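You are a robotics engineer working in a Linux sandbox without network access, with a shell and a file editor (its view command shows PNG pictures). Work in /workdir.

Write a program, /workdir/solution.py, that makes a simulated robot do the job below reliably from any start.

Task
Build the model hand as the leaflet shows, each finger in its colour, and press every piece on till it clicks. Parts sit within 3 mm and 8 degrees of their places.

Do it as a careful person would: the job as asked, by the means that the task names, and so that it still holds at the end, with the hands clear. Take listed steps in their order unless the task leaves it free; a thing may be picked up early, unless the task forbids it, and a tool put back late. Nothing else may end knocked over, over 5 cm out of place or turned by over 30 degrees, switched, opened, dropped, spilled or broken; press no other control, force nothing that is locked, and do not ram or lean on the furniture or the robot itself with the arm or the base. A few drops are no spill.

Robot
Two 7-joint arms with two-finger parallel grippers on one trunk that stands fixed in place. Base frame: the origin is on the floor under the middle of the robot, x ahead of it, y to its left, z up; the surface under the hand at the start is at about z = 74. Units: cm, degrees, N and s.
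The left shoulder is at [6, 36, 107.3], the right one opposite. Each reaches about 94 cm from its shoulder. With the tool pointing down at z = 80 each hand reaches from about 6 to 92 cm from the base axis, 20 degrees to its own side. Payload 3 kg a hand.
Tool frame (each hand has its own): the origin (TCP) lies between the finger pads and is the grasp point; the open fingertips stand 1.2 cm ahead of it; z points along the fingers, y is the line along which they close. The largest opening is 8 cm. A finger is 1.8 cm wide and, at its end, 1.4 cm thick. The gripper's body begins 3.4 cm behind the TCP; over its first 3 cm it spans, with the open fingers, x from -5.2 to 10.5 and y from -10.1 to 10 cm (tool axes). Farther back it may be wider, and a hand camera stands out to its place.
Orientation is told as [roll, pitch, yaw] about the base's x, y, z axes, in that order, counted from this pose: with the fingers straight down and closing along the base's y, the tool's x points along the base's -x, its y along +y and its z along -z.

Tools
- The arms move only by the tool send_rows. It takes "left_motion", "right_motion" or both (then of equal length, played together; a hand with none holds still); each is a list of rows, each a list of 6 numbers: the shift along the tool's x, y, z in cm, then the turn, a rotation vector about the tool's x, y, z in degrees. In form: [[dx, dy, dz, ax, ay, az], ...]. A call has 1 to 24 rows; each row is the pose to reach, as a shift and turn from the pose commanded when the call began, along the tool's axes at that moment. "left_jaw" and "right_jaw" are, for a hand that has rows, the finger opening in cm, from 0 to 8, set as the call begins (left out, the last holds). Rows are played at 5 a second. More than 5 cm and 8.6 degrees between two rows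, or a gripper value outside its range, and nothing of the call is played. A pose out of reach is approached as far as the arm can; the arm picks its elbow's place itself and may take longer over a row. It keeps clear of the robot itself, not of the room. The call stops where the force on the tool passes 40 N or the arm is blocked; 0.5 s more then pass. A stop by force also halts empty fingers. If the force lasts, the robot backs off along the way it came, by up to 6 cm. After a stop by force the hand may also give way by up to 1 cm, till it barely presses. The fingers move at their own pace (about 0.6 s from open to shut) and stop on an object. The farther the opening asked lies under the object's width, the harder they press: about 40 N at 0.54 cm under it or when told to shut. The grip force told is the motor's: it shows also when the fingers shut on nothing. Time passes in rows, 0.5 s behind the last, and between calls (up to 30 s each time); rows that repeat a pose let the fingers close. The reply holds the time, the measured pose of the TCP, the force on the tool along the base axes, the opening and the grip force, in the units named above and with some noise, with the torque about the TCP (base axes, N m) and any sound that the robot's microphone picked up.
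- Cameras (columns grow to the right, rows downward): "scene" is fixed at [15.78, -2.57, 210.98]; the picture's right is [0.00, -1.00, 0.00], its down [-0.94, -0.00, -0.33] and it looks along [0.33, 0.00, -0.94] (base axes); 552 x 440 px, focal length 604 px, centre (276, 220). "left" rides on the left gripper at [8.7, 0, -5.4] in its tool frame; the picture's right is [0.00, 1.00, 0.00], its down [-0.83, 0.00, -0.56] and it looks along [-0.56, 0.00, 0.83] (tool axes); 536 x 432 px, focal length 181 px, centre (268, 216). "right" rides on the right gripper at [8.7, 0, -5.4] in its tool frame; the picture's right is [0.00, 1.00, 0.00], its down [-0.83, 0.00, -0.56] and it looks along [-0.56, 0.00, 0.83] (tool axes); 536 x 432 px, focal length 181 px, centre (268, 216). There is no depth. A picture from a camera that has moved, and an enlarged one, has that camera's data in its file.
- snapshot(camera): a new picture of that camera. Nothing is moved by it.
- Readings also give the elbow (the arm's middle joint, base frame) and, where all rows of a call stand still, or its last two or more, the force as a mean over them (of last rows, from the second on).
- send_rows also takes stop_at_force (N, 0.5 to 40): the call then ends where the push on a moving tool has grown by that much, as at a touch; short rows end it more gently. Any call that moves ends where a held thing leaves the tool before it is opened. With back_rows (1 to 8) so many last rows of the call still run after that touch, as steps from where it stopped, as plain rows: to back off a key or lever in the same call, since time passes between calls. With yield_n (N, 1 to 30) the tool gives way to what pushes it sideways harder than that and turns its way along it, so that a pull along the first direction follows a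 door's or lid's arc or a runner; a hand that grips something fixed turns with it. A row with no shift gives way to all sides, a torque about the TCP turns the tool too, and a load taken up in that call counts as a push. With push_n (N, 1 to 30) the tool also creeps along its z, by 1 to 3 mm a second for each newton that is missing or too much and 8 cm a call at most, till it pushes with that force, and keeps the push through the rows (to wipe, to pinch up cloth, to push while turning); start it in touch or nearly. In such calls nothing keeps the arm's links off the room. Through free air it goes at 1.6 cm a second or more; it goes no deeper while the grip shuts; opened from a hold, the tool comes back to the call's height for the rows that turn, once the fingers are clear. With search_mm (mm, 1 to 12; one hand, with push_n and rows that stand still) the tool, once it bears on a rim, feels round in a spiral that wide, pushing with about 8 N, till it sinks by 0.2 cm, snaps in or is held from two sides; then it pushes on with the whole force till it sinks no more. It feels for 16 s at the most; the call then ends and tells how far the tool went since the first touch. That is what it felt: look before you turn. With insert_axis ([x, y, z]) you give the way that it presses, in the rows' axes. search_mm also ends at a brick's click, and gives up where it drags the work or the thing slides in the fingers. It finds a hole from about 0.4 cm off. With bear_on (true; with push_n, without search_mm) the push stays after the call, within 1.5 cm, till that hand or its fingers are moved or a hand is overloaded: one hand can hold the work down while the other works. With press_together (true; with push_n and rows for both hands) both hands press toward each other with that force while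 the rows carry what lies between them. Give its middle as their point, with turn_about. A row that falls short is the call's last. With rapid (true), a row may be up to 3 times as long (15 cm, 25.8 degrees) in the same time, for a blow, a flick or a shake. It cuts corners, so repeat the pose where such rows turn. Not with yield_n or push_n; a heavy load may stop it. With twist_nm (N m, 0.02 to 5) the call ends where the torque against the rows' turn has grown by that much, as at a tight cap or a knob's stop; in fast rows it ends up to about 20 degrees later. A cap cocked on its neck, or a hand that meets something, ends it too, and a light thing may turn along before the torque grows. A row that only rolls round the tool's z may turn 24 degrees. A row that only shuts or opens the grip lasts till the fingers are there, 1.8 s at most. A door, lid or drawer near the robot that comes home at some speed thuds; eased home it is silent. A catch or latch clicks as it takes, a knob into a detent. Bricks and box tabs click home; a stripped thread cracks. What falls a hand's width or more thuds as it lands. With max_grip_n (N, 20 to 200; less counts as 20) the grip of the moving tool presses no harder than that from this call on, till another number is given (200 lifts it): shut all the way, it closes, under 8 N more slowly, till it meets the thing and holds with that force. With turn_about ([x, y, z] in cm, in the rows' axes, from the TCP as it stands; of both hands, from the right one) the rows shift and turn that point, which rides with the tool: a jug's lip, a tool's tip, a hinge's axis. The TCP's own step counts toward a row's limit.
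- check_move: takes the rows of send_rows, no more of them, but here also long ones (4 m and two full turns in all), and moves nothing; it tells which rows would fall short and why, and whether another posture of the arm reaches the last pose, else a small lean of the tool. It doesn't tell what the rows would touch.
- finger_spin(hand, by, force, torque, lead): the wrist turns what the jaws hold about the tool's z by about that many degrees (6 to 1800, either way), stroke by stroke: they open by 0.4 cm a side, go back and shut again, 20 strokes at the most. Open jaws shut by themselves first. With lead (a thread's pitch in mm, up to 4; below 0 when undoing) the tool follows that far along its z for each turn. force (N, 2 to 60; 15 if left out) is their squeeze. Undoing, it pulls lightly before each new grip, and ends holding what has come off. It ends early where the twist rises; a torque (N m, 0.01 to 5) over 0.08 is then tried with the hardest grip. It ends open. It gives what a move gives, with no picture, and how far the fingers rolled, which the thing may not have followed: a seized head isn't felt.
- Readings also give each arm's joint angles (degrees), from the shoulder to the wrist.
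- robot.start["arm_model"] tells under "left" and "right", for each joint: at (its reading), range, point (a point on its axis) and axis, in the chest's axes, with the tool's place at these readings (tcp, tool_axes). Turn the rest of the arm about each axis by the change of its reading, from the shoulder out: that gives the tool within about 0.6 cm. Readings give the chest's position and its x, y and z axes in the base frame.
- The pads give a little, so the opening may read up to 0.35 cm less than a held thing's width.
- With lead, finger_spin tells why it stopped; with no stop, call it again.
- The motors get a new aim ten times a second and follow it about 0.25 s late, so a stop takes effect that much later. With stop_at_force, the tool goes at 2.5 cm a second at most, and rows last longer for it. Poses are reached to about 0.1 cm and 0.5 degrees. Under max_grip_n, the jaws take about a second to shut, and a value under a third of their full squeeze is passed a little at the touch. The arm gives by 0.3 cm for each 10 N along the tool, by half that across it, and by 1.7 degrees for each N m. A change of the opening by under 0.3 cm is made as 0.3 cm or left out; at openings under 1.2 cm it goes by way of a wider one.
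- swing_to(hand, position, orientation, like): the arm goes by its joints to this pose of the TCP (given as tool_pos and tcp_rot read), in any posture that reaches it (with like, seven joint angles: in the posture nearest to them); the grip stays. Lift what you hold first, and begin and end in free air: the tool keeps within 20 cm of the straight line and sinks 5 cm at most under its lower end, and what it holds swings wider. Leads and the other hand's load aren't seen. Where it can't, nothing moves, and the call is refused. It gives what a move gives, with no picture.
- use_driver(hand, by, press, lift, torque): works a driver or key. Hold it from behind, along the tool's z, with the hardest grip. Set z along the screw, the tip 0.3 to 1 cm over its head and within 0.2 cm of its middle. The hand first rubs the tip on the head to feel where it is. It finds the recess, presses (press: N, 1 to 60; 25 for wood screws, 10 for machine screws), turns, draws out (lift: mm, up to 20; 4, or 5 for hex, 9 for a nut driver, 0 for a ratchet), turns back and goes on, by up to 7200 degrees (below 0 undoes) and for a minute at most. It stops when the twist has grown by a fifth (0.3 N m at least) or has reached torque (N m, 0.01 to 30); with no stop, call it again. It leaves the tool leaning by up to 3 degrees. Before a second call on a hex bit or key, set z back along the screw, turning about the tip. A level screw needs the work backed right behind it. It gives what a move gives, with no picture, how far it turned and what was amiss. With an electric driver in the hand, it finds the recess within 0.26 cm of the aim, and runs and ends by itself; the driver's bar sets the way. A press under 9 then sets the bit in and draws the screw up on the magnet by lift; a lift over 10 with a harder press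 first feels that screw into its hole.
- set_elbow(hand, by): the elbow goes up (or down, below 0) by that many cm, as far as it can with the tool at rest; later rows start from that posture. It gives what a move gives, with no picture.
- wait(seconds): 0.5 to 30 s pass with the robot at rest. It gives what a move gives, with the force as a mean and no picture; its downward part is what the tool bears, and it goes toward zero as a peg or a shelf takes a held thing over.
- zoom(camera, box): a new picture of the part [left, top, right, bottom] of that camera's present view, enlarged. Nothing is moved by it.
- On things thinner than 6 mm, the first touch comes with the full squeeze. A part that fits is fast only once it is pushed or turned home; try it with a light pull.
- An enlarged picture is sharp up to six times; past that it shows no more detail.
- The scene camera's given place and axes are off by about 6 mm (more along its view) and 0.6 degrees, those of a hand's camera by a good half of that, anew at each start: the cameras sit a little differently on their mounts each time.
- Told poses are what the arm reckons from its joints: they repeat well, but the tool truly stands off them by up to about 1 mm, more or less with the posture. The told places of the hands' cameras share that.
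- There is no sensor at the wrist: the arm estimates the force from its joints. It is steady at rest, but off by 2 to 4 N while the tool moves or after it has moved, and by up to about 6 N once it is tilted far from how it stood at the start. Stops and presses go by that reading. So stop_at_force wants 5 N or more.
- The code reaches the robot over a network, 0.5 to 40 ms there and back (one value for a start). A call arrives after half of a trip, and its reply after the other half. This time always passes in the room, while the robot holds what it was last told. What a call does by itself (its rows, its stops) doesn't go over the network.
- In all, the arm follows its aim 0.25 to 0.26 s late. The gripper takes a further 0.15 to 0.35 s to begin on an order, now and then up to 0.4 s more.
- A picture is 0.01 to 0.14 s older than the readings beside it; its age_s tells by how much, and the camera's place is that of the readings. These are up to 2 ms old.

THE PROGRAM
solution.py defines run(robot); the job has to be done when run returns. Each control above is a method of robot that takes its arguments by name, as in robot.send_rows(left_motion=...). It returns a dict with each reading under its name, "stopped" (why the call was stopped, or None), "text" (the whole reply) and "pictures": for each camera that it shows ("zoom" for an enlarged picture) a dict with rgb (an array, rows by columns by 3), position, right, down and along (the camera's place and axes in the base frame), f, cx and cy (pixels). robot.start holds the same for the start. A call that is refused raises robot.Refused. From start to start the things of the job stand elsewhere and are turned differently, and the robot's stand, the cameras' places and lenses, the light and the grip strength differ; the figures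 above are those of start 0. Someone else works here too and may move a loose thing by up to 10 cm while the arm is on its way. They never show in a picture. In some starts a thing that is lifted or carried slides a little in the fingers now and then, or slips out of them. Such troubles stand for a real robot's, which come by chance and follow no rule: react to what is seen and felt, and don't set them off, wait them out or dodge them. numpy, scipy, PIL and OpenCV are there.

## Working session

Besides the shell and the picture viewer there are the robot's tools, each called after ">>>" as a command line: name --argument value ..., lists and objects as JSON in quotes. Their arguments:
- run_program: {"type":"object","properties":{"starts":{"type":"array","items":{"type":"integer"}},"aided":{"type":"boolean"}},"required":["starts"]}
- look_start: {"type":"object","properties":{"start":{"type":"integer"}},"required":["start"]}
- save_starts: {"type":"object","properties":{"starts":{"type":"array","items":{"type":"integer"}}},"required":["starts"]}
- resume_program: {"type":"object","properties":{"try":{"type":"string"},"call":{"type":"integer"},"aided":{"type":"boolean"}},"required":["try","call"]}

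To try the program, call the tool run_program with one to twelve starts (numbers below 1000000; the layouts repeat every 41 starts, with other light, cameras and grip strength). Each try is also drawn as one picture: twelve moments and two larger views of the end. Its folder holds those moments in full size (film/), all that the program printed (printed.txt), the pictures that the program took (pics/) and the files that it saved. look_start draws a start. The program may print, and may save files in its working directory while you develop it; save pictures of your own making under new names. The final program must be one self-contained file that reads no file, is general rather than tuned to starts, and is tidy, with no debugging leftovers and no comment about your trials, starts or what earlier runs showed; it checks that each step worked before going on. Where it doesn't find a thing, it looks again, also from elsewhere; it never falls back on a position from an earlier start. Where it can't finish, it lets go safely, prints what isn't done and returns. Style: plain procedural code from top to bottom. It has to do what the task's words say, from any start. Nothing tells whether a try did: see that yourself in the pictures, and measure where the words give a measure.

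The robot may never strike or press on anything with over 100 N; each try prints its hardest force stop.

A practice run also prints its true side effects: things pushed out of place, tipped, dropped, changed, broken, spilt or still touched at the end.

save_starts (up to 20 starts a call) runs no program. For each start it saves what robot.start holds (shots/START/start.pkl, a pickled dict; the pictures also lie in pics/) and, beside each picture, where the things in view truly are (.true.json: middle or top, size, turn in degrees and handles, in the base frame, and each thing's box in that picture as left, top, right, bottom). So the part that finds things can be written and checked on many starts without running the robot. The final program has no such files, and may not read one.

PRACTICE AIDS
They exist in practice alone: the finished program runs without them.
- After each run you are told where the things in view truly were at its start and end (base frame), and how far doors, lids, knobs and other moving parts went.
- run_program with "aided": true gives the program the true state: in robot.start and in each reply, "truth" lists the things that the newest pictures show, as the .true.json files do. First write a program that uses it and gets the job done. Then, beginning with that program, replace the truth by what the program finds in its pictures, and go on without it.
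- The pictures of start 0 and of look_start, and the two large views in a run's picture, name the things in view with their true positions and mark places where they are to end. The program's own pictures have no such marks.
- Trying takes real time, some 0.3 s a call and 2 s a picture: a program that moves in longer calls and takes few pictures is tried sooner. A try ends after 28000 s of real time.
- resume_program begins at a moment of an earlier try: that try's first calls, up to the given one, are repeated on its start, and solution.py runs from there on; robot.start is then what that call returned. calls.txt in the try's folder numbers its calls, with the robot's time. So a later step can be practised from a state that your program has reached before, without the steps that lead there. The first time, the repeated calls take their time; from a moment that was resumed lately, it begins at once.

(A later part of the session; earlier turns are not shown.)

```bash
cd /workdir; cat dev/p3_find.py; cat dev/lib.py; cat tmp/sv.py
```

```text
# ---------------------------------------------------------------- finding things

DEBUG = []
CELL = 0.25
CORNER = np.array([10.0, -75.0])
GRID = CORNER + CELL * np.dstack(np.mgrid[:420, :600])
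ON_TABLE = [1.5, 1.5, 0.01, 0.01, 0.01, 10]


def looks(name):
    """The parts of a thing that show its outline, by their colour."""
    if name in PIECES:
        return {name[0]: SHAPES[name]}
    if name in ('palm', 'leaflet', 'rack'):
        return {{'palm': 'grey', 'leaflet': 'white', 'rack': 'wood'}[name]: SHAPES[name]}
    return {'wood': SHAPES[name][:1]}


def middle(name, T):
    return apply(T, PALM_MIDDLE if name == 'palm' else (0, 0, PIECES[name][1] / 2 if name in PIECES else 0))


def showing(views, point, size):
    """The sharpest views of a thing of this size at this point; a second from the same place only if the first cuts it off."""
    chosen, whole = [], []
    for view in sorted(views, key=lambda v: np.linalg.norm(point - v['eye']) / v['f']):
        pixel, depth = project(view, point)
        room = min(*pixel, *(np.array(view['light'].shape[::-1]) - pixel)) * depth / view['f']
        if room > -size / 4 and depth > 3 and all(np.linalg.norm(view['eye'] - eye) > 0.5 for eye in whole):
            chosen.append(view)
            whole += [view['eye']] * int(room > size / 2)
    return chosen[:4]


def colour_map(views, colour, z):
    """From above, at the level z: the middle one of the scores that the views give, 0 where none tells."""
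    points = np.dstack([GRID, np.full(GRID.shape[:2], z)])
    maps = []
    for view in views:
        score, known = (sample(image, project(view, points)[0]) for image in colour_scores(view, colour))
        maps.append(np.where(known > 0.9, score, np.inf))
    maps = np.sort(maps, 0)
    told = np.isfinite(maps).sum(0)
    return np.where(told > 0, np.take_along_axis(maps, np.maximum(told[None] - 1, 0) // 2, 0)[0], 0).astype(np.float32)


def best_rectangle(scores, length, width, angles):
    """The pose on the table of the rectangle that has the best scores inside and the worst round it."""
    small = cv2.resize(np.clip(scores, -1, 1), None, fx=0.5, fy=0.5, interpolation=cv2.INTER_AREA)
    x, y = 2 * CELL * np.mgrid[-50:51, -50:51]
    found = []
    for angle in angles:
        c, s = np.cos(np.radians(angle)), np.sin(np.radians(angle))
        beyond = np.maximum(abs(x * c + y * s) - length / 2, abs(y * c - x * s) - width / 2)
        fits = cv2.filter2D(small, -1, ((beyond < 0) - 0.6 * ((beyond > 0) & (beyond < 1.5))).astype(np.float32))
        i, j = np.unravel_index(np.argmax(fits), fits.shape)
        found.append((fits[i, j], angle, *GRID[2 * i, 2 * j]))
    _, angle, x, y = max(found)
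    return shift(x, y, TABLE) @ turn(z=angle)


def footprint(parts, margin=0.0):
    mask = np.zeros(GRID.shape[:2], np.uint8)
    for part in parts:
        cv2.fillConvexPoly(mask, cv2.convexHull(((part[:, 1::-1] - CORNER[::-1]) / CELL * 16).astype(np.int32)), 1, shift=4)
    return cv2.distanceTransform(1 - mask, cv2.DIST_L2, 3) <= margin / CELL


def table_edge(view, start, way):
    """How far from start the table goes along this way: to the first step in brightness or colour."""
    steps = np.arange(0, 30, 0.25)
    points = start + steps[:, None, None] * np.array(way) + np.arange(-7, 7, 0.5)[:, None] * np.cross(way, (0, 0, 1))
    pixels = project(view, points)[0]
    strip = np.median(np.dstack([sample(view['light'], pixels), 2 * sample(view['chroma'], pixels)]), 1)
    change = np.linalg.norm(strip[4:] - strip[:-4], axis=1) > 0.25
    return steps[np.argmax(change) + 3] if change.any() else steps[-1]


def open_table(edges, leaflet):
    """The cells of the table, without those behind the leaflet."""
    inside = (GRID[..., 0] > edges['near']) & (GRID[..., 1] < edges['left']) & (GRID[..., 1] > edges['right'])
    return inside & ~footprint(placed(leaflet, [box(0.3, 60, -21.5, 21.5, 0, 0)]))


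def best_fit(name, guesses, views, spread, reaches):
    """Fits a thing roughly from each guess and finely from the best three; gives (quality, pose)."""
    rough = sorted((fit(T, looks(name), views[:2], spread, reaches) for T in guesses), key=lambda found: -found[0])
    return max((fit(T, looks(name), views, spread) for _, T in rough[:3]), key=lambda found: found[0])


def share_out(fits, least):
    """From fits {(spot, name): (quality, pose)}, the pose for each name such that all go best with a spot of their own."""
    spots, names = (list(dict.fromkeys(key[k] for key in fits)) for k in (0, 1))
    gains = np.array([[max(0, fits[spot, name][0] - least) for name in names] for spot in spots]).reshape(len(spots), len(names))
    DEBUG.append(('x', [fits[spots[i], names[j]][0] for i, j in zip(*linear_sum_assignment(-gains))]))
    return {names[j]: fits[spots[i], names[j]][1] for i, j in zip(*linear_sum_assignment(-gains)) if gains[i, j] > 0}


def find_wooden(views, free):
    """The poses of the boards, the stand and the rack."""
    names = ('long board', 'short board', 'stand', 'rack')
    wood = np.where(free, colour_map(views, 'wood', TABLE + 1.2), -1)
    untried, fits = wood.copy(), {}
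    for spot, size in enumerate(names):
        rough = best_rectangle(untried, *np.ptp(SHAPES[size][0], axis=0)[:2], range(0, 180, 5))
        seen = showing(views, rough[:3, 3], 18)
        near = np.where(footprint(placed(rough, SHAPES[size][:1]), 3), untried, -1)
        for name in names:
            T = best_rectangle(near, *np.ptp(SHAPES[name][0], axis=0)[:2], range(0, 180, 5))
            fits[spot, name] = fit(T, looks(name), seen, ON_TABLE, (1.5, 1.2, 0.8, 0.5, 0.3, 0.2)) if seen else (0, T)
        best = max(names, key=lambda name: fits[spot, name][0])
        untried[footprint(placed(fits[spot, best][1], SHAPES[best][:1]), 0.7)] = -1
    return share_out(fits, 0.25)


def find_palm(views, free):
    """The palm's pose, lying on either face or upright on a grey patch within the free cells, or None."""
    grey = colour_map(views, 'grey', TABLE + 2.5)
    spots, found = [], [(0.4, None)]
    for least in (0, 2, 3.5):
        labels, count = ndimage.label(ndimage.binary_opening((grey > least) & free, np.ones((5, 5))))
        for patch in (GRID[labels == k + 1] for k in range(count)):
            spot = patch.mean(0)
            if 8 < len(patch) * CELL ** 2 < 200 and all(np.linalg.norm(spot - other) > 1.5 for other in spots):
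                spots.append(spot)
    for spot in spots:
        seen = showing(views, np.r_[spot, TABLE + 2], 14)
        guesses = [shift(*spot, TABLE + z) @ turn(z=yaw) @ turn(x=tilt) @ shift(*-PALM_MIDDLE)
                   for z, tilt in ((1.4, 90), (1.4, -90), (4.8, 0)) for yaw in range(0, 360, 30)]
        if seen:
            found.append(best_fit('palm', guesses, seen, [2, 2, 0.7, 8, 8, 25], (2, 1.5, 1, 0.7, 0.5)))
    DEBUG.append(('palm', [round(f[0], 2) for f in found[1:]]))
    return max(found, key=lambda f: f[0])[1]


def heights_at(heights, points):
    i, j = np.moveaxis(np.rint((points[..., :2] - CORNER) / CELL).astype(int), -1, 0)
    return heights[np.clip(i, 0, heights.shape[0] - 1), np.clip(j, 0, heights.shape[1] - 1)]


def piece_spots(views, colour, floor):
    """Where patches of this colour lie on the things whose heights floor gives: (point, heading of the patch)."""
    spots = []
    for view in sorted(views, key=lambda v: (v['eye'][2] - TABLE) / v['f']):
        score, known = colour_scores(view, colour)
        count, labels = cv2.connectedComponents(((score > 0) & (known > 0) & ~view.get(colour, np.False_)).astype(np.uint8))
        for k in range(1, count):
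            pixels = np.argwhere(labels == k)[:, ::-1]
            levels = TABLE + np.array([0.9, 1.9, 2.9])
            points = np.array([on_level(view, pixels.mean(0), z) for z in levels])
            area = len(pixels) * (project(view, points[0])[1] / view['f']) ** 2
            if not 1.2 < area < 60 or heights_at(floor, points[0]) > TABLE + 15:
                continue
            votes = [np.mean([np.prod([sample(image, [[project(other, point)[0]]]) for image in colour_scores(other, colour)])
                              for other in showing(views, point, 0) or [view]]) for point in points]
            votes -= 0.2 * abs(levels - 0.9 - heights_at(floor, points))
            point = points[np.argmax(votes)]
            if max(votes) > 0 and all(np.linalg.norm((point - other)[:2]) > 1.3 for other, _ in spots):
                flat = on_level(view, pixels, point[2])[:, :2]
                spots.append((point, heading(np.linalg.eigh(np.cov(flat.T))[1][:, 1])))
    return spots


def fit_piece(name, point, yaw, views):
    """The best pose for this piece about a point: lying either way round, leaning or standing."""
    centre = shift(z=-PIECES[name][1] / 2 - (0.15 if PIECES[name][2] else 0))
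    ways = [turn(z=yaw + extra) @ turn(y=90) for extra in (0, 180, 60, 120, 240, 300)] + [np.eye(4)]
    return best_fit(name, [shift(*point) @ way @ centre for way in ways], views, [1, 1, 0.5, 15, 15, 30], (1.0, 0.7, 0.4, 0.2))


def find_pieces(views, names, floor, near=None):
    """The poses of those of these pieces that show; with near = (point, radius), only there."""
    found = {}
    for colour in dict.fromkeys(name[0] for name in names):
        left = [name for name in names if name[0] == colour]
        for view in views:
            view[colour] = np.zeros(view['light'].shape, bool)
        for _ in range(2):
            fits = {}
            for spot, (point, yaw) in enumerate(piece_spots(views, colour, floor) if left else []):
                seen = showing(views, point, 5)
                if seen and (near is None or np.linalg.norm((point - near[0])[:2]) < near[1]):
                    fits.update({(spot, name): fit_piece(name, point, yaw, seen) for name in left})
            for name, T in share_out(fits, 0.45).items():
                if all(np.linalg.norm(middle(name, T) - middle(*other)) > 1.3 for other in found.items()):
                    found[name] = T
                    left.remove(name)
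                    for view in views:
                        view[colour] |= ndimage.binary_dilation(silhouette(view, placed(T, SHAPES[name])), iterations=3)
    return found


def height_map(things):
    """The height of the highest thing over each cell."""
    heights = np.full(GRID.shape[:2], TABLE, np.float32)
    for name, T in things.items():
        for part in placed(T, SHAPES[name]):
            low, high = ((edge[:2] - CORNER) / CELL for edge in (part.min(0), part.max(0)))
            window = tuple(slice(max(0, int(a)), max(0, int(b) + 2)) for a, b in zip(low, high))
            faces = ConvexHull(part).equations
            level = GRID[window] @ faces[:, :2].T + faces[:, 3] - 0.1
            up = faces[:, 2] > 0.02
            top = np.min(-level[..., up] / faces[up, 2], -1)
            inside = (level + top[..., None] * faces[:, 2]).max(-1) < 0.02
            heights[window] = np.where(inside, np.maximum(heights[window], top - 0.1), heights[window])
    return heights


def find_all(views, names, edges):
    """The poses of the leaflet, the wooden things and the named parts, as far as these views show them."""
    band = best_rectangle(colour_map(views, 'white', TABLE + 0.5), 2, 42, range(-30, 31, 2))
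    things = {'leaflet': fit(band @ shift(-1), looks('leaflet'), views, ON_TABLE, (2, 1, 0.5, 0.3))[1]}
    table = open_table(edges, things['leaflet'])
    things.update(find_wooden(views, table))
    if 'palm' in names:
        stump = footprint(placed(things['stand'], STUMP), 0.5) if 'stand' in things else np.False_
        palm = find_palm(views, table & ~stump)
        if palm is not None:
            things['palm'] = palm
    floor = np.where(table, height_map(things), TABLE + 30)
    things.update(find_pieces(views, [name for name in names if name in PIECES], floor))
    return things
import glob,pickle,sys,time,json,os
src=''.join(open(f).read() for f in sorted(glob.glob('/workdir/dev/p[0-9]_*.py')))
exec(compile(src,'sol','exec'),globals())
np.set_printoptions(precision=2,suppress=True,linewidth=170)
def rd_pose(S_,h):
    T=np.eye(4); T[:3,:3]=Rotation.from_euler('xyz',S_[h+'_tcp_rot'],degrees=True).as_matrix(); T=T@DOWN; T[:3,3]=S_[h+'_tool_pos']; return T
def tname(n):
    w=n.split(); return {'wrist':'stand','printed':'palm'}.get(w[0]) or (w[0],'knuckle' if w[1]=='knuckle' else 'tip' if w[2]=='tip' else 'middle')
def true_piece(t):
    n=tname(t['name']); L=PIECES[n][1]+(PEG if PIECES[n][2] else 0)
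    return shift(*t['centre'])@turn(z=t['yaw']-90)@turn(y=t['tilt'])@shift(z=-L/2)
def draw(view,rgb,items,col=(255,0,255)):
    im=np.ascontiguousarray(rgb[:,:,::-1]).copy()
    for parts in items:
        P,_=outline(view,parts,600)
        if len(P):
            for u in project(view,P)[0]:
                if abs(u).max()<2000: cv2.circle(im,(int(round(u[0])),int(round(u[1]))),0,col,-1)
    return im
def mont(ims,cols,out='tmp/a.png',sc=1):
    ims=[cv2.resize(i,None,fx=sc,fy=sc,interpolation=cv2.INTER_AREA) if sc!=1 else i for i in ims]
    while len(ims)%cols: ims.append(ims[0]*0)
    cv2.imwrite('/workdir/'+out,np.vstack([np.hstack(ims[i:i+cols]) for i in range(0,len(ims),cols)]))
def survey_views(s):
    D=pickle.load(open(f'/workdir/runs/014_start{s}/survey.pkl','rb')); cams={}; views=[]
    for h,S_,ps in D['views']:
        if h not in cams:
            v=make_view(ps[0],8,{'mount':MOUNT,'table':np.zeros(2,np.float32)})
            cams[h]={'mount':true_mount(v),'table':np.median(v['chroma'][140:250,130:400].reshape(-1,2),0)}
        for p in ps:
            v=make_view(p,8,cams[h]); v['rgb']=p['rgb']; views.append(v)
    return D,cams,views
def rectify(v,T,xr,yr,s):
    X,Y=np.meshgrid(np.arange(xr[0]*s,xr[1]*s)/s,np.arange(yr[1]*s,yr[0]*s,-1)/s)
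    im=sample(np.ascontiguousarray(v['rgb'][:,:,::-1]),project(v,apply(T,np.dstack([X,Y,0*X])))[0])
    for x in range(int(np.ceil(xr[0])),int(xr[1])+1):
        for y in range(int(np.ceil(yr[0])),int(yr[1])+1):
            cv2.circle(im,(int((x-xr[0])*s),int((yr[1]-y)*s)),1 if x%5==0 and y%5==0 else 0,(255,255,0),-1)
    return im
def report(things,truth):
    """errors against the truth list"""
    out=[];worst=0
    for n,t in truth.items():
        k=tname(n)
        if k not in things: out.append(f'MISSING {k}'); continue
        T=things[k]
        if k=='stand': e=T[:2,3]-t['centre'][:2]; out.append('stand %s %.1f'%(e,(heading(T[:,0])-t['yaw']+90)%180-90))
        elif k=='palm': e=apply(T,(-1.7,0,4.75))-t['centre']; out.append('palm %s yaw %.1f tilt %.1f/%d'%(e,wrap(heading(T[:,0])-t['yaw']),np.degrees(np.arccos(T[2,2])),t['tilt']))
        else:
            L=PIECES[k][1]+(PEG if PIECES[k][2] else 0); e=apply(T,(0,0,L/2))-t['centre']; a=np.degrees(np.arccos(np.clip(T[:3,2]@true_piece(t)[:3,2],-1,1)))
            if np.linalg.norm(e)>0.55 or a>10: out.append('%s %s %s a%.0f t%d/%d'%(*k,e,a,np.degrees(np.arccos(T[2,2])),t['tilt']))
    return ' | '.join(out)
exec(open('/workdir/dev/lib.py').read())
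ims=[]
for s in map(int,sys.argv[1:]):
    D,cams,views=survey_views(s); t=time.time()
    edges={'near':40-table_edge(views[0],(40,-22,74),(-1,0,0)),'left':44+table_edge(views[3],(52,44,74),(0,1,0)),'right':-44-table_edge(views[0],(52,-44,74),(0,-1,0))}
    th=find_all(views,['palm']+list(PIECES),edges); th_e=edges
    print(s,'%.1fs'%(time.time()-t),[n for n in ('long board','short board','rack') if n not in th],report(th,D['truth'])[:420])
    print('   ',str([[int(x*100) for x in d[1]] if isinstance(d,tuple) else d for d in DEBUG if len(d[1])]).replace(',','')); DEBUG.clear()
    pickle.dump((th,edges),open(f'tmp/things{s}.pkl','wb'))
    for k in (9,6): ims.append(draw(views[k],views[k]['rgb'],[placed(T,SHAPES[n]) for n,T in th.items()])[40:350,100:440])
mont(ims,4)
```

```bash
cd /workdir; cat tmp/base.py; cat solution.py | tail -80; cat tmp/tab.py
```

```text
import numpy as np, cv2, time, pickle
from scipy.spatial.transform import Rotation as Rot
R0=np.diag([-1.,1,-1])
S={}
def rpy2R(r): return Rot.from_euler('xyz',r,degrees=True).as_matrix()@R0
def R2rpy(R): return Rot.from_matrix(R@R0).as_euler('xyz',degrees=True)
def note(r):
    for k,v in r.items():
        if k.startswith(('left_','right_')) or k=='time': S[k]=v
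    return r
def pose(h): return np.array(S[h+'_tool_pos']),rpy2R(S[h+'_tcp_rot'])
def goto(robot,h,p,R,jaw=None,step=4.0,**kw):
    p0,Ra=pose(h); d=Ra.T@(np.array(p)-p0); w=Rot.from_matrix(Ra.T@R).as_rotvec(degrees=True)
    n=max(1,int(np.ceil(max(np.linalg.norm(d)/step,np.linalg.norm(w)/8))))
    if n>24:
        goto(robot,h,p0+Ra@d/2,Ra@Rot.from_rotvec(w/2,degrees=True).as_matrix(),jaw,step); return goto(robot,h,p,R,jaw,step,**kw)
    rows=[list(map(float,np.r_[d,w]*(i+1)/n)) for i in range(n)]
    a={h+'_motion':rows}
    if jaw is not None: a[h+'_jaw']=jaw
    t=time.time()
    r=note(robot.send_rows(**a,**kw))
    print('goto',h,np.round(p,2),'->',S[h+'_tool_pos'],S[h+'_tcp_rot'],r['stopped'],list(r.get('pictures',{})),round(time.time()-t,2))
    return r
def camR(cam_dir,cam_down):
    # tool rotation for which the camera looks along cam_dir, picture's down near cam_down
    a=np.array(cam_dir,float);a/=np.linalg.norm(a);d=np.array(cam_down,float);d-=a*(a@d);d/=np.linalg.norm(d)
    C=np.c_[np.cross(d,a),d,a]
    T=np.array([[0,-.827,-.562],[1,0,0],[0,-.562,.827]])
    return Rot.from_matrix(C@T.T).as_matrix()
CAM=np.array([8.7,0,-5.4])
def proj(p,X):
    d=np.atleast_2d(X)-p['position']; z=d@p['along']
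    return np.c_[p['cx']+p['f']*(d@p['right'])/z,p['cy']+p['f']*(d@p['down'])/z]
def save(p,name):
    cv2.imwrite(name+'.png',p['rgb'][:,:,::-1]); pickle.dump((p,dict(S)),open(name+'.pkl','wb'))
def zoom_at(robot,cam,X,half,name,pic=None):
    pic=pic or robot.snapshot(camera=cam)['pictures'][cam]
    u,v=proj(pic,X)[0]; H,W=pic['rgb'].shape[:2]
    hv=half*H/W
    box=[int(max(0,u-half)),int(max(0,v-hv)),int(min(W,u+half)),int(min(H,v+hv))]
    t=time.time()
    z=robot.zoom(camera=cam,box=box)['pictures']['zoom']; save(z,name); print(name,box,z['f'],z['cx'],z['cy'],time.time()-t); return z
def dirv(a): return np.array([np.cos(np.radians(a)),np.sin(np.radians(a)),0])
Z=np.array([0,0,1.])
def leanR(psi,theta,cam_up):
    z=-np.sin(np.radians(theta))*dirv(psi)-np.cos(np.radians(theta))*Z
    x=(-np.cos(np.radians(theta))*dirv(psi)+np.sin(np.radians(theta))*Z)*(1 if cam_up else -1)
    return np.c_[x,np.cross(z,x),z]
LO=np.array([-164,-99,-164,6,-164,-33,-209.]);HI=np.array([164,99,164,174,164,179,119.])
def ik(h,p,R,step=3):
    sg=-1 if h=='left' else 1
    S0=np.array([6,-36*sg,107.3]); q7=np.radians(np.arange(-208,119,step))*sg
    x6=np.cos(q7)[:,None]*R[:,0]-np.sin(q7)[:,None]*R[:,1]; z6=R[:,2]; y6=np.cross(z6,x6)
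    d=p-20.7*z6+8.8*x6-S0; L2=(d*d).sum(1); out=[]
    with np.errstate(invalid='ignore'):
        q4=np.radians(26.76)+np.arccos((L2-32.66**2-39.276**2)/(2*32.66*39.276))
        dx=8.25*np.cos(q4)-31.6*np.sin(q4)-8.25; dz=8.25*np.sin(q4)+31.6*np.cos(q4)+38.4
        A=d@z6;B=-(d*x6).sum(1)
        for s in (1,-1):
            q6=np.arctan2(B,A)+s*np.arccos(dz/np.hypot(A,B)); q6=(q6+np.pi/2)%(2*np.pi)-np.pi/2
            z4=np.cos(q6)[:,None]*z6-np.sin(q6)[:,None]*x6; x4=(d-dz[:,None]*z4)/dx[:,None]; y4=np.cross(z4,x4)
            q5=np.arctan2(-(y6*x4).sum(1),(y6*y4).sum(1))
            z3=np.cos(q4)[:,None]*z4-np.sin(q4)[:,None]*x4; x3=np.cross(y4,z3)
            for t in (1,-1):
                q2=t*np.arccos(np.clip(z3[:,2],-1,1)); q1=np.arctan2(t*z3[:,1],t*z3[:,0]); q3=np.arctan2(t*y4[:,2],-t*x3[:,2])
                out.append(np.degrees(np.c_[sg*q1,q2,sg*q3,q4,sg*q5,q6,sg*q7]))
    Q=np.vstack(out); return Q[((Q>LO)&(Q<HI)).all(1)]
def bestq(h,p,R):
    Q=ik(h,np.array(p,float),R)
    if not len(Q): return None
    m=np.minimum(Q-LO,HI-Q).min(1)
    c=np.abs(Q[:,2])*0.5+np.abs(Q[:,0]-15)*0.2+np.abs(Q[:,4])*0.1+3*np.maximum(0,25-m)
    return Q[np.argmin(c)]
def swing(robot,h,p,R):
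    q=bestq(h,p,R); t=time.time()
    r=note(robot.swing_to(hand=h,position=list(map(float,p)),orientation=list(map(float,R2rpy(R))),like=list(map(float,q))))
    print('swing',h,np.round(p,1),q.round(0),'->',S[h+'_joint angles'],S[h+'_tool_pos'],r['stopped'],S['time'],round(time.time()-t,1)); return r
def jaw(robot,h,w,**kw):
    r=note(robot.send_rows(**{h+'_motion':[[0]*6],h+'_jaw':w},**kw)); print('jaw',w,S[h+'_finger_gap'],S[h+'_gripper_force'],extra(r)); return r
def extra(r): return [l for l in r['text'].split('\n') if not l.startswith(('left','right','time','chest'))]
def snap(robot,cam,name):
    r=robot.snapshot(camera=cam); save(r['pictures'][cam],name); return r
def truth(robot,name):
    r=robot.snapshot(camera='scene'); T={t['name']:t for t in r['truth']}; print(name,T.get(name)); return T.get(name),r['pictures']['scene']
    return Rot.from_matrix(C@T.T).as_matrix()
CAM=np.array([8.7,0,-5.4])
def proj(p,X):
    d=np.atleast_2d(X)-p['position']; z=d@p['along']
    return np.c_[p['cx']+p['f']*(d@p['right'])/z,p['cy']+p['f']*(d@p['down'])/z]
def save(p,name):
    cv2.imwrite(name+'.png',p['rgb'][:,:,::-1]); pickle.dump((p,dict(S)),open(name+'.pkl','wb'))
def zoom_at(robot,cam,X,half,name,pic=None):
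    pic=pic or robot.snapshot(camera=cam)['pictures'][cam]
    u,v=proj(pic,X)[0]; H,W=pic['rgb'].shape[:2]
    hv=half*H/W
    box=[int(max(0,u-half)),int(max(0,v-hv)),int(min(W,u+half)),int(min(H,v+hv))]
    t=time.time()
    z=robot.zoom(camera=cam,box=box)['pictures']['zoom']; save(z,name); print(name,box,z['f'],z['cx'],z['cy'],time.time()-t); return z
def dirv(a): return np.array([np.cos(np.radians(a)),np.sin(np.radians(a)),0])
Z=np.array([0,0,1.])
def leanR(psi,theta,cam_up):
    z=-np.sin(np.radians(theta))*dirv(psi)-np.cos(np.radians(theta))*Z
    x=(-np.cos(np.radians(theta))*dirv(psi)+np.sin(np.radians(theta))*Z)*(1 if cam_up else -1)
    return np.c_[x,np.cross(z,x),z]
LO=np.array([-164,-99,-164,6,-164,-33,-209.]);HI=np.array([164,99,164,174,164,179,119.])
def ik(h,p,R,step=3):
    sg=-1 if h=='left' else 1
    S0=np.array([6,-36*sg,107.3]); q7=np.radians(np.arange(-208,119,step))*sg
    x6=np.cos(q7)[:,None]*R[:,0]-np.sin(q7)[:,None]*R[:,1]; z6=R[:,2]; y6=np.cross(z6,x6)
    d=p-20.7*z6+8.8*x6-S0; L2=(d*d).sum(1); out=[]
    with np.errstate(invalid='ignore'):
        q4=np.radians(26.76)+np.arccos((L2-32.66**2-39.276**2)/(2*32.66*39.276))
        dx=8.25*np.cos(q4)-31.6*np.sin(q4)-8.25; dz=8.25*np.sin(q4)+31.6*np.cos(q4)+38.4
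        A=d@z6;B=-(d*x6).sum(1)
        for s in (1,-1):
            q6=np.arctan2(B,A)+s*np.arccos(dz/np.hypot(A,B)); q6=(q6+np.pi/2)%(2*np.pi)-np.pi/2
            z4=np.cos(q6)[:,None]*z6-np.sin(q6)[:,None]*x6; x4=(d-dz[:,None]*z4)/dx[:,None]; y4=np.cross(z4,x4)
            q5=np.arctan2(-(y6*x4).sum(1),(y6*y4).sum(1))
            z3=np.cos(q4)[:,None]*z4-np.sin(q4)[:,None]*x4; x3=np.cross(y4,z3)
            for t in (1,-1):
                q2=t*np.arccos(np.clip(z3[:,2],-1,1)); q1=np.arctan2(t*z3[:,1],t*z3[:,0]); q3=np.arctan2(t*y4[:,2],-t*x3[:,2])
                out.append(np.degrees(np.c_[sg*q1,q2,sg*q3,q4,sg*q5,q6,sg*q7]))
    Q=np.vstack(out); return Q[((Q>LO)&(Q<HI)).all(1)]
def bestq(h,p,R):
    Q=ik(h,np.array(p,float),R)
    if not len(Q): return None
    m=np.minimum(Q-LO,HI-Q).min(1)
    c=np.abs(Q[:,2])*0.5+np.abs(Q[:,0]-15)*0.2+np.abs(Q[:,4])*0.1+3*np.maximum(0,25-m)
    return Q[np.argmin(c)]
def swing(robot,h,p,R):
    q=bestq(h,p,R); t=time.time()
    r=note(robot.swing_to(hand=h,position=list(map(float,p)),orientation=list(map(float,R2rpy(R))),like=list(map(float,q))))
    print('swing',h,np.round(p,1),q.round(0),'->',S[h+'_joint angles'],S[h+'_tool_pos'],r['stopped'],S['time'],round(time.time()-t,1)); return r
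def jaw(robot,h,w,**kw):
    r=note(robot.send_rows(**{h+'_motion':[[0]*6],h+'_jaw':w},**kw)); print('jaw',w,S[h+'_finger_gap'],S[h+'_gripper_force'],extra(r)); return r
def extra(r): return [l for l in r['text'].split('\n') if not l.startswith(('left','right','time','chest'))]
def snap(robot,cam,name):
    r=robot.snapshot(camera=cam); save(r['pictures'][cam],name); return r
def truth(robot,name):
    r=robot.snapshot(camera='scene'); T={t['name']:t for t in r['truth']}; print(name,T.get(name)); return T.get(name),r['pictures']['scene']
def run(robot):
    note(robot.start); T={t['name']:t for t in robot.start['truth']}; D={'start':robot.start,'views':[],'fingers':{},'close':[]}
    R=leanR(180,34.2,True)
    def zoom(h,box): 
        return robot.zoom(camera=h,box=box)['pictures']['zoom']
    for h,s in (('right',-1),('left',1)):
        swing(robot,h,np.array([48,22*s,112])-R@CAM,R)
    for x in (48,76):
        for h,s in (('right',-1),('left',1)):
            if x!=48: goto(robot,h,np.array([x,22*s,112])-R@CAM,R)
            r=robot.snapshot(camera=h)
            for t in r['truth']: T.setdefault(t['name'],t)
            D['views'].append((h,dict(S),[r['pictures'][h],zoom(h,[54,110,268,283]),zoom(h,[268,110,482,283])]))
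            if x==48: D['fingers'][h]=(dict(S),[zoom(h,[140,250,230,322]),zoom(h,[306,250,396,322])])
    D['truth']=T
    if abs(T['wrist stand']['centre'][0]-55.3)<0.15 and abs(T['wrist stand']['centre'][1]+4.6)<0.15:
        for h,s in (('right',-1),('left',1)):
            for n,t in T.items():
                c=np.array(t['centre'])
                if c[1]*s>0 and ('finger' in n or 'joint' in n):
                    goto(robot,h,c+[0,0,18]-R@CAM,R)
                    D['close'].append((h,n,dict(S),zoom(h,[223,180,313,252])))
            goto(robot,h,np.array([60,35*s,112])-R@CAM,R)
    pickle.dump(D,open('survey.pkl','wb'))
import json,glob,numpy as np,collections
def truth(s):
    T={}
    for c in ['scene','left','right']:
        for t in json.load(open(f'shots/{s}/pics/000_{c}.true.json'))['things']:
            T.setdefault(t['name'],t)
    return T
if __name__=='__main__':
  sizes=collections.defaultdict(set)
  for s in range(43):
    T=truth(s)
    st=T.get('wrist stand'); p=T.get('printed palm')
    P=np.array([t['centre'] for n,t in T.items() if 'joint' in n or 'tip' in n])
    odd=[(n.replace(' finger','').replace(' joint',''),t['centre'][2],t['tilt']) for n,t in T.items() if ('joint' in n or 'tip' in n) and (abs(t['tilt']-90)>4)]
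    print(s,len(T),'stand',st and (st['centre'],st['yaw']),'palm',p and (p['centre'],p['yaw'],p['tilt']),'x',P[:,0].min(),P[:,0].max(),'y',P[:,1].min(),P[:,1].max(),'onboard',(P[:,2]>st['centre'][2]-2.3).sum(),odd)
    for n,t in T.items(): sizes[n].add(tuple(t['size']))
  for n,v in sizes.items(): print(n,v)
```

```bash
cd /workdir; python tmp/tab.py | cut -c1-260; cat tmp/kin.py; cat tmp/v.py; cat tmp/m.py
```

```text
0 16 stand ([55.3, -4.6, 77.8], -148.0) palm ([88.6, -25.2, 75.2], 135.0, 90) x 50.5 78.0 y -39.3 34.4 onboard 0 []
1 16 stand ([54.0, 3.4, 77.8], -95.0) palm ([81.5, -32.0, 75.2], 133.0, 90) x 50.5 89.3 y -36.5 36.2 onboard 2 []
2 16 stand ([57.8, -9.4, 77.8], 136.0) palm ([72.2, -41.7, 75.2], -82.0, 90) x 54.4 83.0 y -42.2 28.1 onboard 1 []
3 16 stand ([71.6, -4.3, 77.8], 162.0) palm ([75.1, -19.7, 75.8], 86.0, 84) x 52.8 81.7 y -36.7 33.2 onboard 2 []
4 16 stand ([65.1, -10.7, 77.8], -95.0) palm ([80.1, -13.5, 75.2], 64.0, 90) x 51.0 90.6 y -43.8 24.1 onboard 2 []
5 16 stand ([65.3, -9.2, 77.8], -92.0) palm ([83.6, -43.2, 75.2], -161.0, 90) x 45.7 80.8 y -38.6 28.3 onboard 1 []
6 16 stand ([60.8, -8.0, 77.8], 2.0) palm ([46.8, -24.9, 75.2], 62.0, 90) x 47.5 90.6 y -44.1 29.7 onboard 1 []
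7 16 stand ([70.5, -13.2, 77.8], -1.0) palm ([81.1, -38.5, 75.5], 139.0, 87) x 49.4 78.2 y -40.6 33.6 onboard 2 []
8 16 stand ([62.7, -4.0, 77.8], 2.0) palm ([73.1, -26.7, 79.3], -90.0, 0) x 37.3 85.3 y -38.5 30.4 onboard 3 []
9 16 stand ([54.8, -14.0, 77.8], 88.0) palm ([81.0, -42.9, 75.2], -62.0, 90) x 56.1 91.2 y -29.1 14.7 onboard 1 [('green', 75.1, 82)]
10 16 stand ([59.0, 1.5, 77.8], 151.0) palm ([79.5, 0.0, 75.2], 64.0, 90) x 44.3 90.9 y -26.8 39.9 onboard 1 []
11 16 stand ([70.6, -6.0, 77.8], 152.0) palm ([90.3, -27.7, 75.2], -171.0, 90) x 38.5 78.4 y -40.0 37.8 onboard 2 []
12 16 stand ([67.6, -1.6, 77.8], -149.0) palm ([92.9, -25.9, 75.5], -125.0, 86) x 42.1 83.4 y -40.3 28.7 onboard 3 []
13 16 stand ([59.6, -1.2, 77.8], 5.0) palm ([92.7, -26.2, 78.7], -9.0, 0) x 54.8 89.5 y -28.9 36.6 onboard 0 []
14 16 stand ([70.8, -9.4, 77.8], 75.0) palm ([53.6, -34.4, 75.2], 70.0, 90) x 57.4 91.7 y -44.9 16.3 onboard 3 []
15 16 stand ([52.7, 3.0, 77.8], -118.0) palm ([68.6, -7.7, 75.2], -111.0, 90) x 44.8 83.0 y -46.8 29.2 onboard 2 []
16 16 stand ([61.8, -11.6, 77.8], -89.0) palm ([76.9, -14.6, 75.2], 87.0, 90) x 37.5 74.7 y -46.2 20.1 onboard 0 []
17 16 stand ([55.3, -7.3, 77.8], -3.0) palm ([71.1, -7.2, 75.2], 105.0, 90) x 43.6 80.1 y -39.3 36.6 onboard 1 []
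18 16 stand ([56.6, -16.4, 77.8], 156.0) palm ([81.5, -28.3, 79.3], -90.0, 0) x 50.7 84.7 y -38.2 29.3 onboard 1 [('orange tip', 75.0, 130)]
19 16 stand ([68.2, -8.0, 77.8], -18.0) palm ([81.4, -6.9, 75.2], -101.0, 90) x 47.0 82.6 y -42.8 31.2 onboard 1 []
20 16 stand ([61.8, -1.7, 77.8], -115.0) palm ([63.8, -16.3, 75.3], 6.0, 89) x 46.6 75.1 y -40.4 32.5 onboard 1 []
21 16 stand ([67.5, -2.9, 77.8], -93.0) palm ([88.3, -16.4, 75.6], -19.0, 88) x 54.4 82.4 y -35.6 34.9 onboard 0 []
22 16 stand ([68.2, -10.8, 77.8], -93.0) palm ([84.9, -22.9, 78.7], -5.0, 0) x 57.2 81.9 y -46.0 29.2 onboard 1 []
23 16 stand ([54.1, -4.6, 77.8], 19.0) palm ([72.6, -14.3, 75.2], 163.0, 90) x 48.5 88.2 y -41.4 36.1 onboard 0 [('green knuckle', 75.2, 110)]
24 16 stand ([59.4, 10.1, 77.8], 178.0) palm ([65.8, -5.9, 75.7], -94.0, 90) x 49.3 86.7 y -29.1 29.7 onboard 2 []
25 16 stand ([52.6, -11.6, 77.8], -105.0) palm ([69.0, -15.4, 75.2], 38.0, 90) x 43.2 83.3 y -39.4 29.3 onboard 3 []
26 16 stand ([45.2, 13.7, 77.8], -96.0) palm ([78.5, -33.2, 75.2], -107.0, 90) x 40.8 77.6 y -36.9 36.5 onboard 2 []
27 16 stand ([60.9, -12.7, 77.8], 83.0) palm ([89.8, -27.9, 75.5], 94.0, 94) x 51.1 83.7 y -45.5 21.5 onboard 1 []
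28 16 stand ([68.1, -17.6, 77.8], 169.0) palm ([88.9, -30.8, 75.5], 62.0, 94) x 50.2 81.4 y -47.0 29.5 onboard 1 []
29 16 stand ([67.9, -6.3, 77.8], 91.0) palm ([81.6, -14.3, 75.2], 102.0, 90) x 47.9 92.4 y -47.2 27.2 onboard 0 []
30 16 stand ([61.8, -5.3, 77.8], -81.0) palm ([76.3, -15.2, 78.8], -125.0, 13) x 44.6 78.6 y -40.8 37.0 onboard 2 []
31 16 stand ([38.9, 13.5, 77.8], -95.0) palm ([87.8, -21.2, 75.6], 38.0, 93) x 49.8 79.0 y -31.9 25.6 onboard 0 [('blue', 75.4, 0)]
32 16 stand ([69.3, -2.7, 77.8], 34.0) palm ([83.3, -36.0, 75.2], 12.0, 90) x 54.0 81.9 y -35.6 26.9 onboard 4 []
33 16 stand ([55.5, -8.3, 77.8], 3.0) palm ([79.7, -34.9, 75.2], 96.0, 90) x 50.1 83.3 y -38.3 34.5 onboard 2 []
34 16 stand ([74.3, -12.0, 77.8], 102.0) palm ([62.1, -10.4, 75.2], 94.0, 90) x 49.0 83.8 y -40.5 34.4 onboard 0 []
35 16 stand ([63.3, 1.4, 77.8], -172.0) palm ([81.6, -31.8, 75.2], 39.0, 90) x 49.1 81.2 y -30.3 46.1 onboard 1 []
36 16 stand ([52.8, -14.5, 77.8], 83.0) palm ([92.3, -21.3, 78.7], 83.0, 0) x 41.7 81.5 y -49.0 30.8 onboard 2 []
37 16 stand ([51.8, -5.8, 77.8], 137.0) palm ([87.8, -24.6, 78.7], -116.0, 0) x 48.7 79.2 y -38.7 26.4 onboard 1 [('yellow knuckle', 75.3, 109)]
38 16 stand ([56.1, -5.8, 77.8], 87.0) palm ([65.7, -19.8, 75.2], 3.0, 90) x 43.8 77.9 y -39.2 29.1 onboard 1 []
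39 16 stand ([50.0, -8.1, 77.8], 136.0) palm ([86.1, -29.7, 75.2], -50.0, 90) x 49.9 77.7 y -45.0 28.2 onboard 0 [('yellow knuckle', 75.5, 74)]
40 16 stand ([65.5, -10.0, 77.8], -90.0) palm ([62.6, -51.2, 75.2], -154.0, 90) x 53.9 82.3 y -44.8 25.0 onboard 2 []
41 16 stand ([55.3, -4.6, 77.8], -148.0) palm ([88.7, -25.2, 75.2], 135.0, 90) x 50.5 78.0 y -39.3 34.4 onboard 0 []
42 16 stand ([54.0, 3.4, 77.8], -95.0) palm ([81.5, -32.0, 75.2], 133.0, 90) x 50.5 89.3 y -36.5 36.2 onboard 2 []
wrist stand {(14.0, 10.0, 7.6)}
printed palm {(12.6, 2.4, 9.5)}
red knuckle joint {(2.2, 2.1, 3.9)}
red finger tip {(2.0, 1.9, 3.0)}
orange knuckle joint {(2.0, 1.9, 4.5)}
orange finger joint {(1.8, 1.8, 3.2)}
orange finger tip {(1.7, 1.6, 2.4)}
yellow knuckle joint {(2.0, 1.9, 4.9)}
yellow finger joint {(1.8, 1.8, 3.5)}
yellow finger tip {(1.7, 1.6, 2.5)}
green knuckle joint {(2.0, 1.9, 4.6)}
green finger joint {(1.8, 1.8, 3.3)}
green finger tip {(1.7, 1.6, 2.4)}
blue knuckle joint {(1.9, 1.8, 3.9)}
blue finger joint {(1.7, 1.7, 2.9)}
blue finger tip {(1.6, 1.5, 2.2)}
import numpy as np, pickle
from scipy.spatial.transform import Rotation as Rot
def fk_poe(m,q):
    R=np.eye(3);t=np.zeros(3);pts=[];axs=[]
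    for i in range(7):
        a=np.array(m['axis'][i]);a/=np.linalg.norm(a);p=np.array(m['point'][i])
        pts.append(R@p+t);axs.append(R@a)
        r=Rot.from_rotvec(a*np.radians(q[i]-m['at'][i])).as_matrix()
        t=R@(p-r@p)+t;R=R@r
    return R@np.array(m['tcp'])+t,R@np.array(m['tool_axes']).T,np.array(pts),np.array(axs)
if __name__=='__main__':
    np.set_printoptions(precision=3,suppress=True)
    for s in (0,5):
      d=pickle.load(open(f'shots/{s}/start.pkl','rb'))
      for h in ('left','right'):
        p,R,pts,axs=fk_poe(d['arm_model'][h],np.zeros(7)); print(h,p);print(R);print(np.c_[pts,axs])
import sys; sys.path.insert(0,'tmp')
from rect import *
def top(p,z,s=6):
    xs=np.arange(105,20,-1/s); ys=np.arange(65,-65,-1/s)
    Y,X=np.meshgrid(ys,xs); P=np.stack([X,Y,X*0+z],-1)
    uv=(proj(p,P.reshape(-1,3))-0.5).reshape(*X.shape,2).astype(np.float32)
    ok=(uv[...,0]>0)&(uv[...,0]<535)&(uv[...,1]>0)&(uv[...,1]<431)
    return cv2.remap(p['rgb'][:,:,::-1].copy(),uv[...,0],uv[...,1],cv2.INTER_LINEAR),ok,np.hypot(X-p['position'][0]-3,Y-p['position'][1])
ims=[]
for s in map(int,sys.argv[1:]):
    D=pickle.load(open(f'runs/014_start{s}/survey.pkl','rb')); best=None
    for h,_,ps in D['views']:
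        for k,p in enumerate(ps):
            im,ok,d=top(p,74); d=np.where(ok,d+(30 if k==0 else 0),1e9)
            if best is None: best,bd=im,d
            else: m=d<bd; best[m]=im[m]; bd[m]=d[m]
    cv2.putText(best,str(s),(5,25),0,1,(0,0,255),2); ims.append(best)
cv2.imwrite('tmp/a.png',np.vstack([np.hstack(ims[i:i+2]) for i in (0,2,4)]))
import cv2,numpy as np,sys
# m.py out cols scale files...
out,cols,sc=sys.argv[1],int(sys.argv[2]),float(sys.argv[3])
ims=[cv2.imread(f) for f in sys.argv[4:]]
W,H=int(536*sc),int(432*sc)
o=[]
for f,i in zip(sys.argv[4:],ims):
    i=cv2.resize(i,(W,H),interpolation=cv2.INTER_AREA if sc<1 else cv2.INTER_CUBIC); cv2.putText(i,f.split('/')[-1][:-4],(3,14),0,0.5,(255,0,255),1); o.append(i)
while len(o)%cols: o.append(o[0]*0)
cv2.imwrite(out,np.vstack([np.hstack(o[i:i+cols]) for i in range(0,len(o),cols)]))
```

View /workdir/start0/pics/000_scene.png

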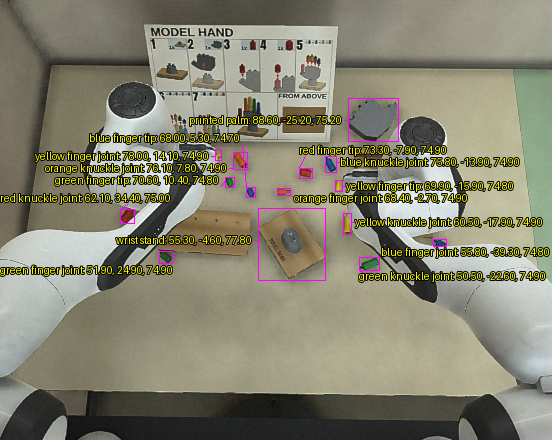

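```bash
cd /workdir; python tmp/v.py 1 3 8 12 14 30; ls runs/014_start0 runs/010_start8 runs/009_start8; ls pics | head
```

```text
runs/009_start8:
calls.txt
film
film.png
palm_held.pkl
palm_held.png
palm_over.pkl
palm_over.png
pics
printed.txt
solution.py

runs/010_start8:
calls.txt
film
film.png
green fi_a.pkl
green fi_a.png
green fi_b.pkl
green fi_b.png
green fi_c.pkl
green fi_c.png
green fi_d.pkl
green fi_d.png
pics
printed.txt
solution.py
yellow k_a.pkl
yellow k_a.png
yellow k_b.pkl
yellow k_b.png
yellow k_c.pkl
yellow k_c.png
yellow k_d.pkl
yellow k_d.png

runs/014_start0:
calls.txt
film
film.png
pics
printed.txt
solution.py
survey.pkl
```

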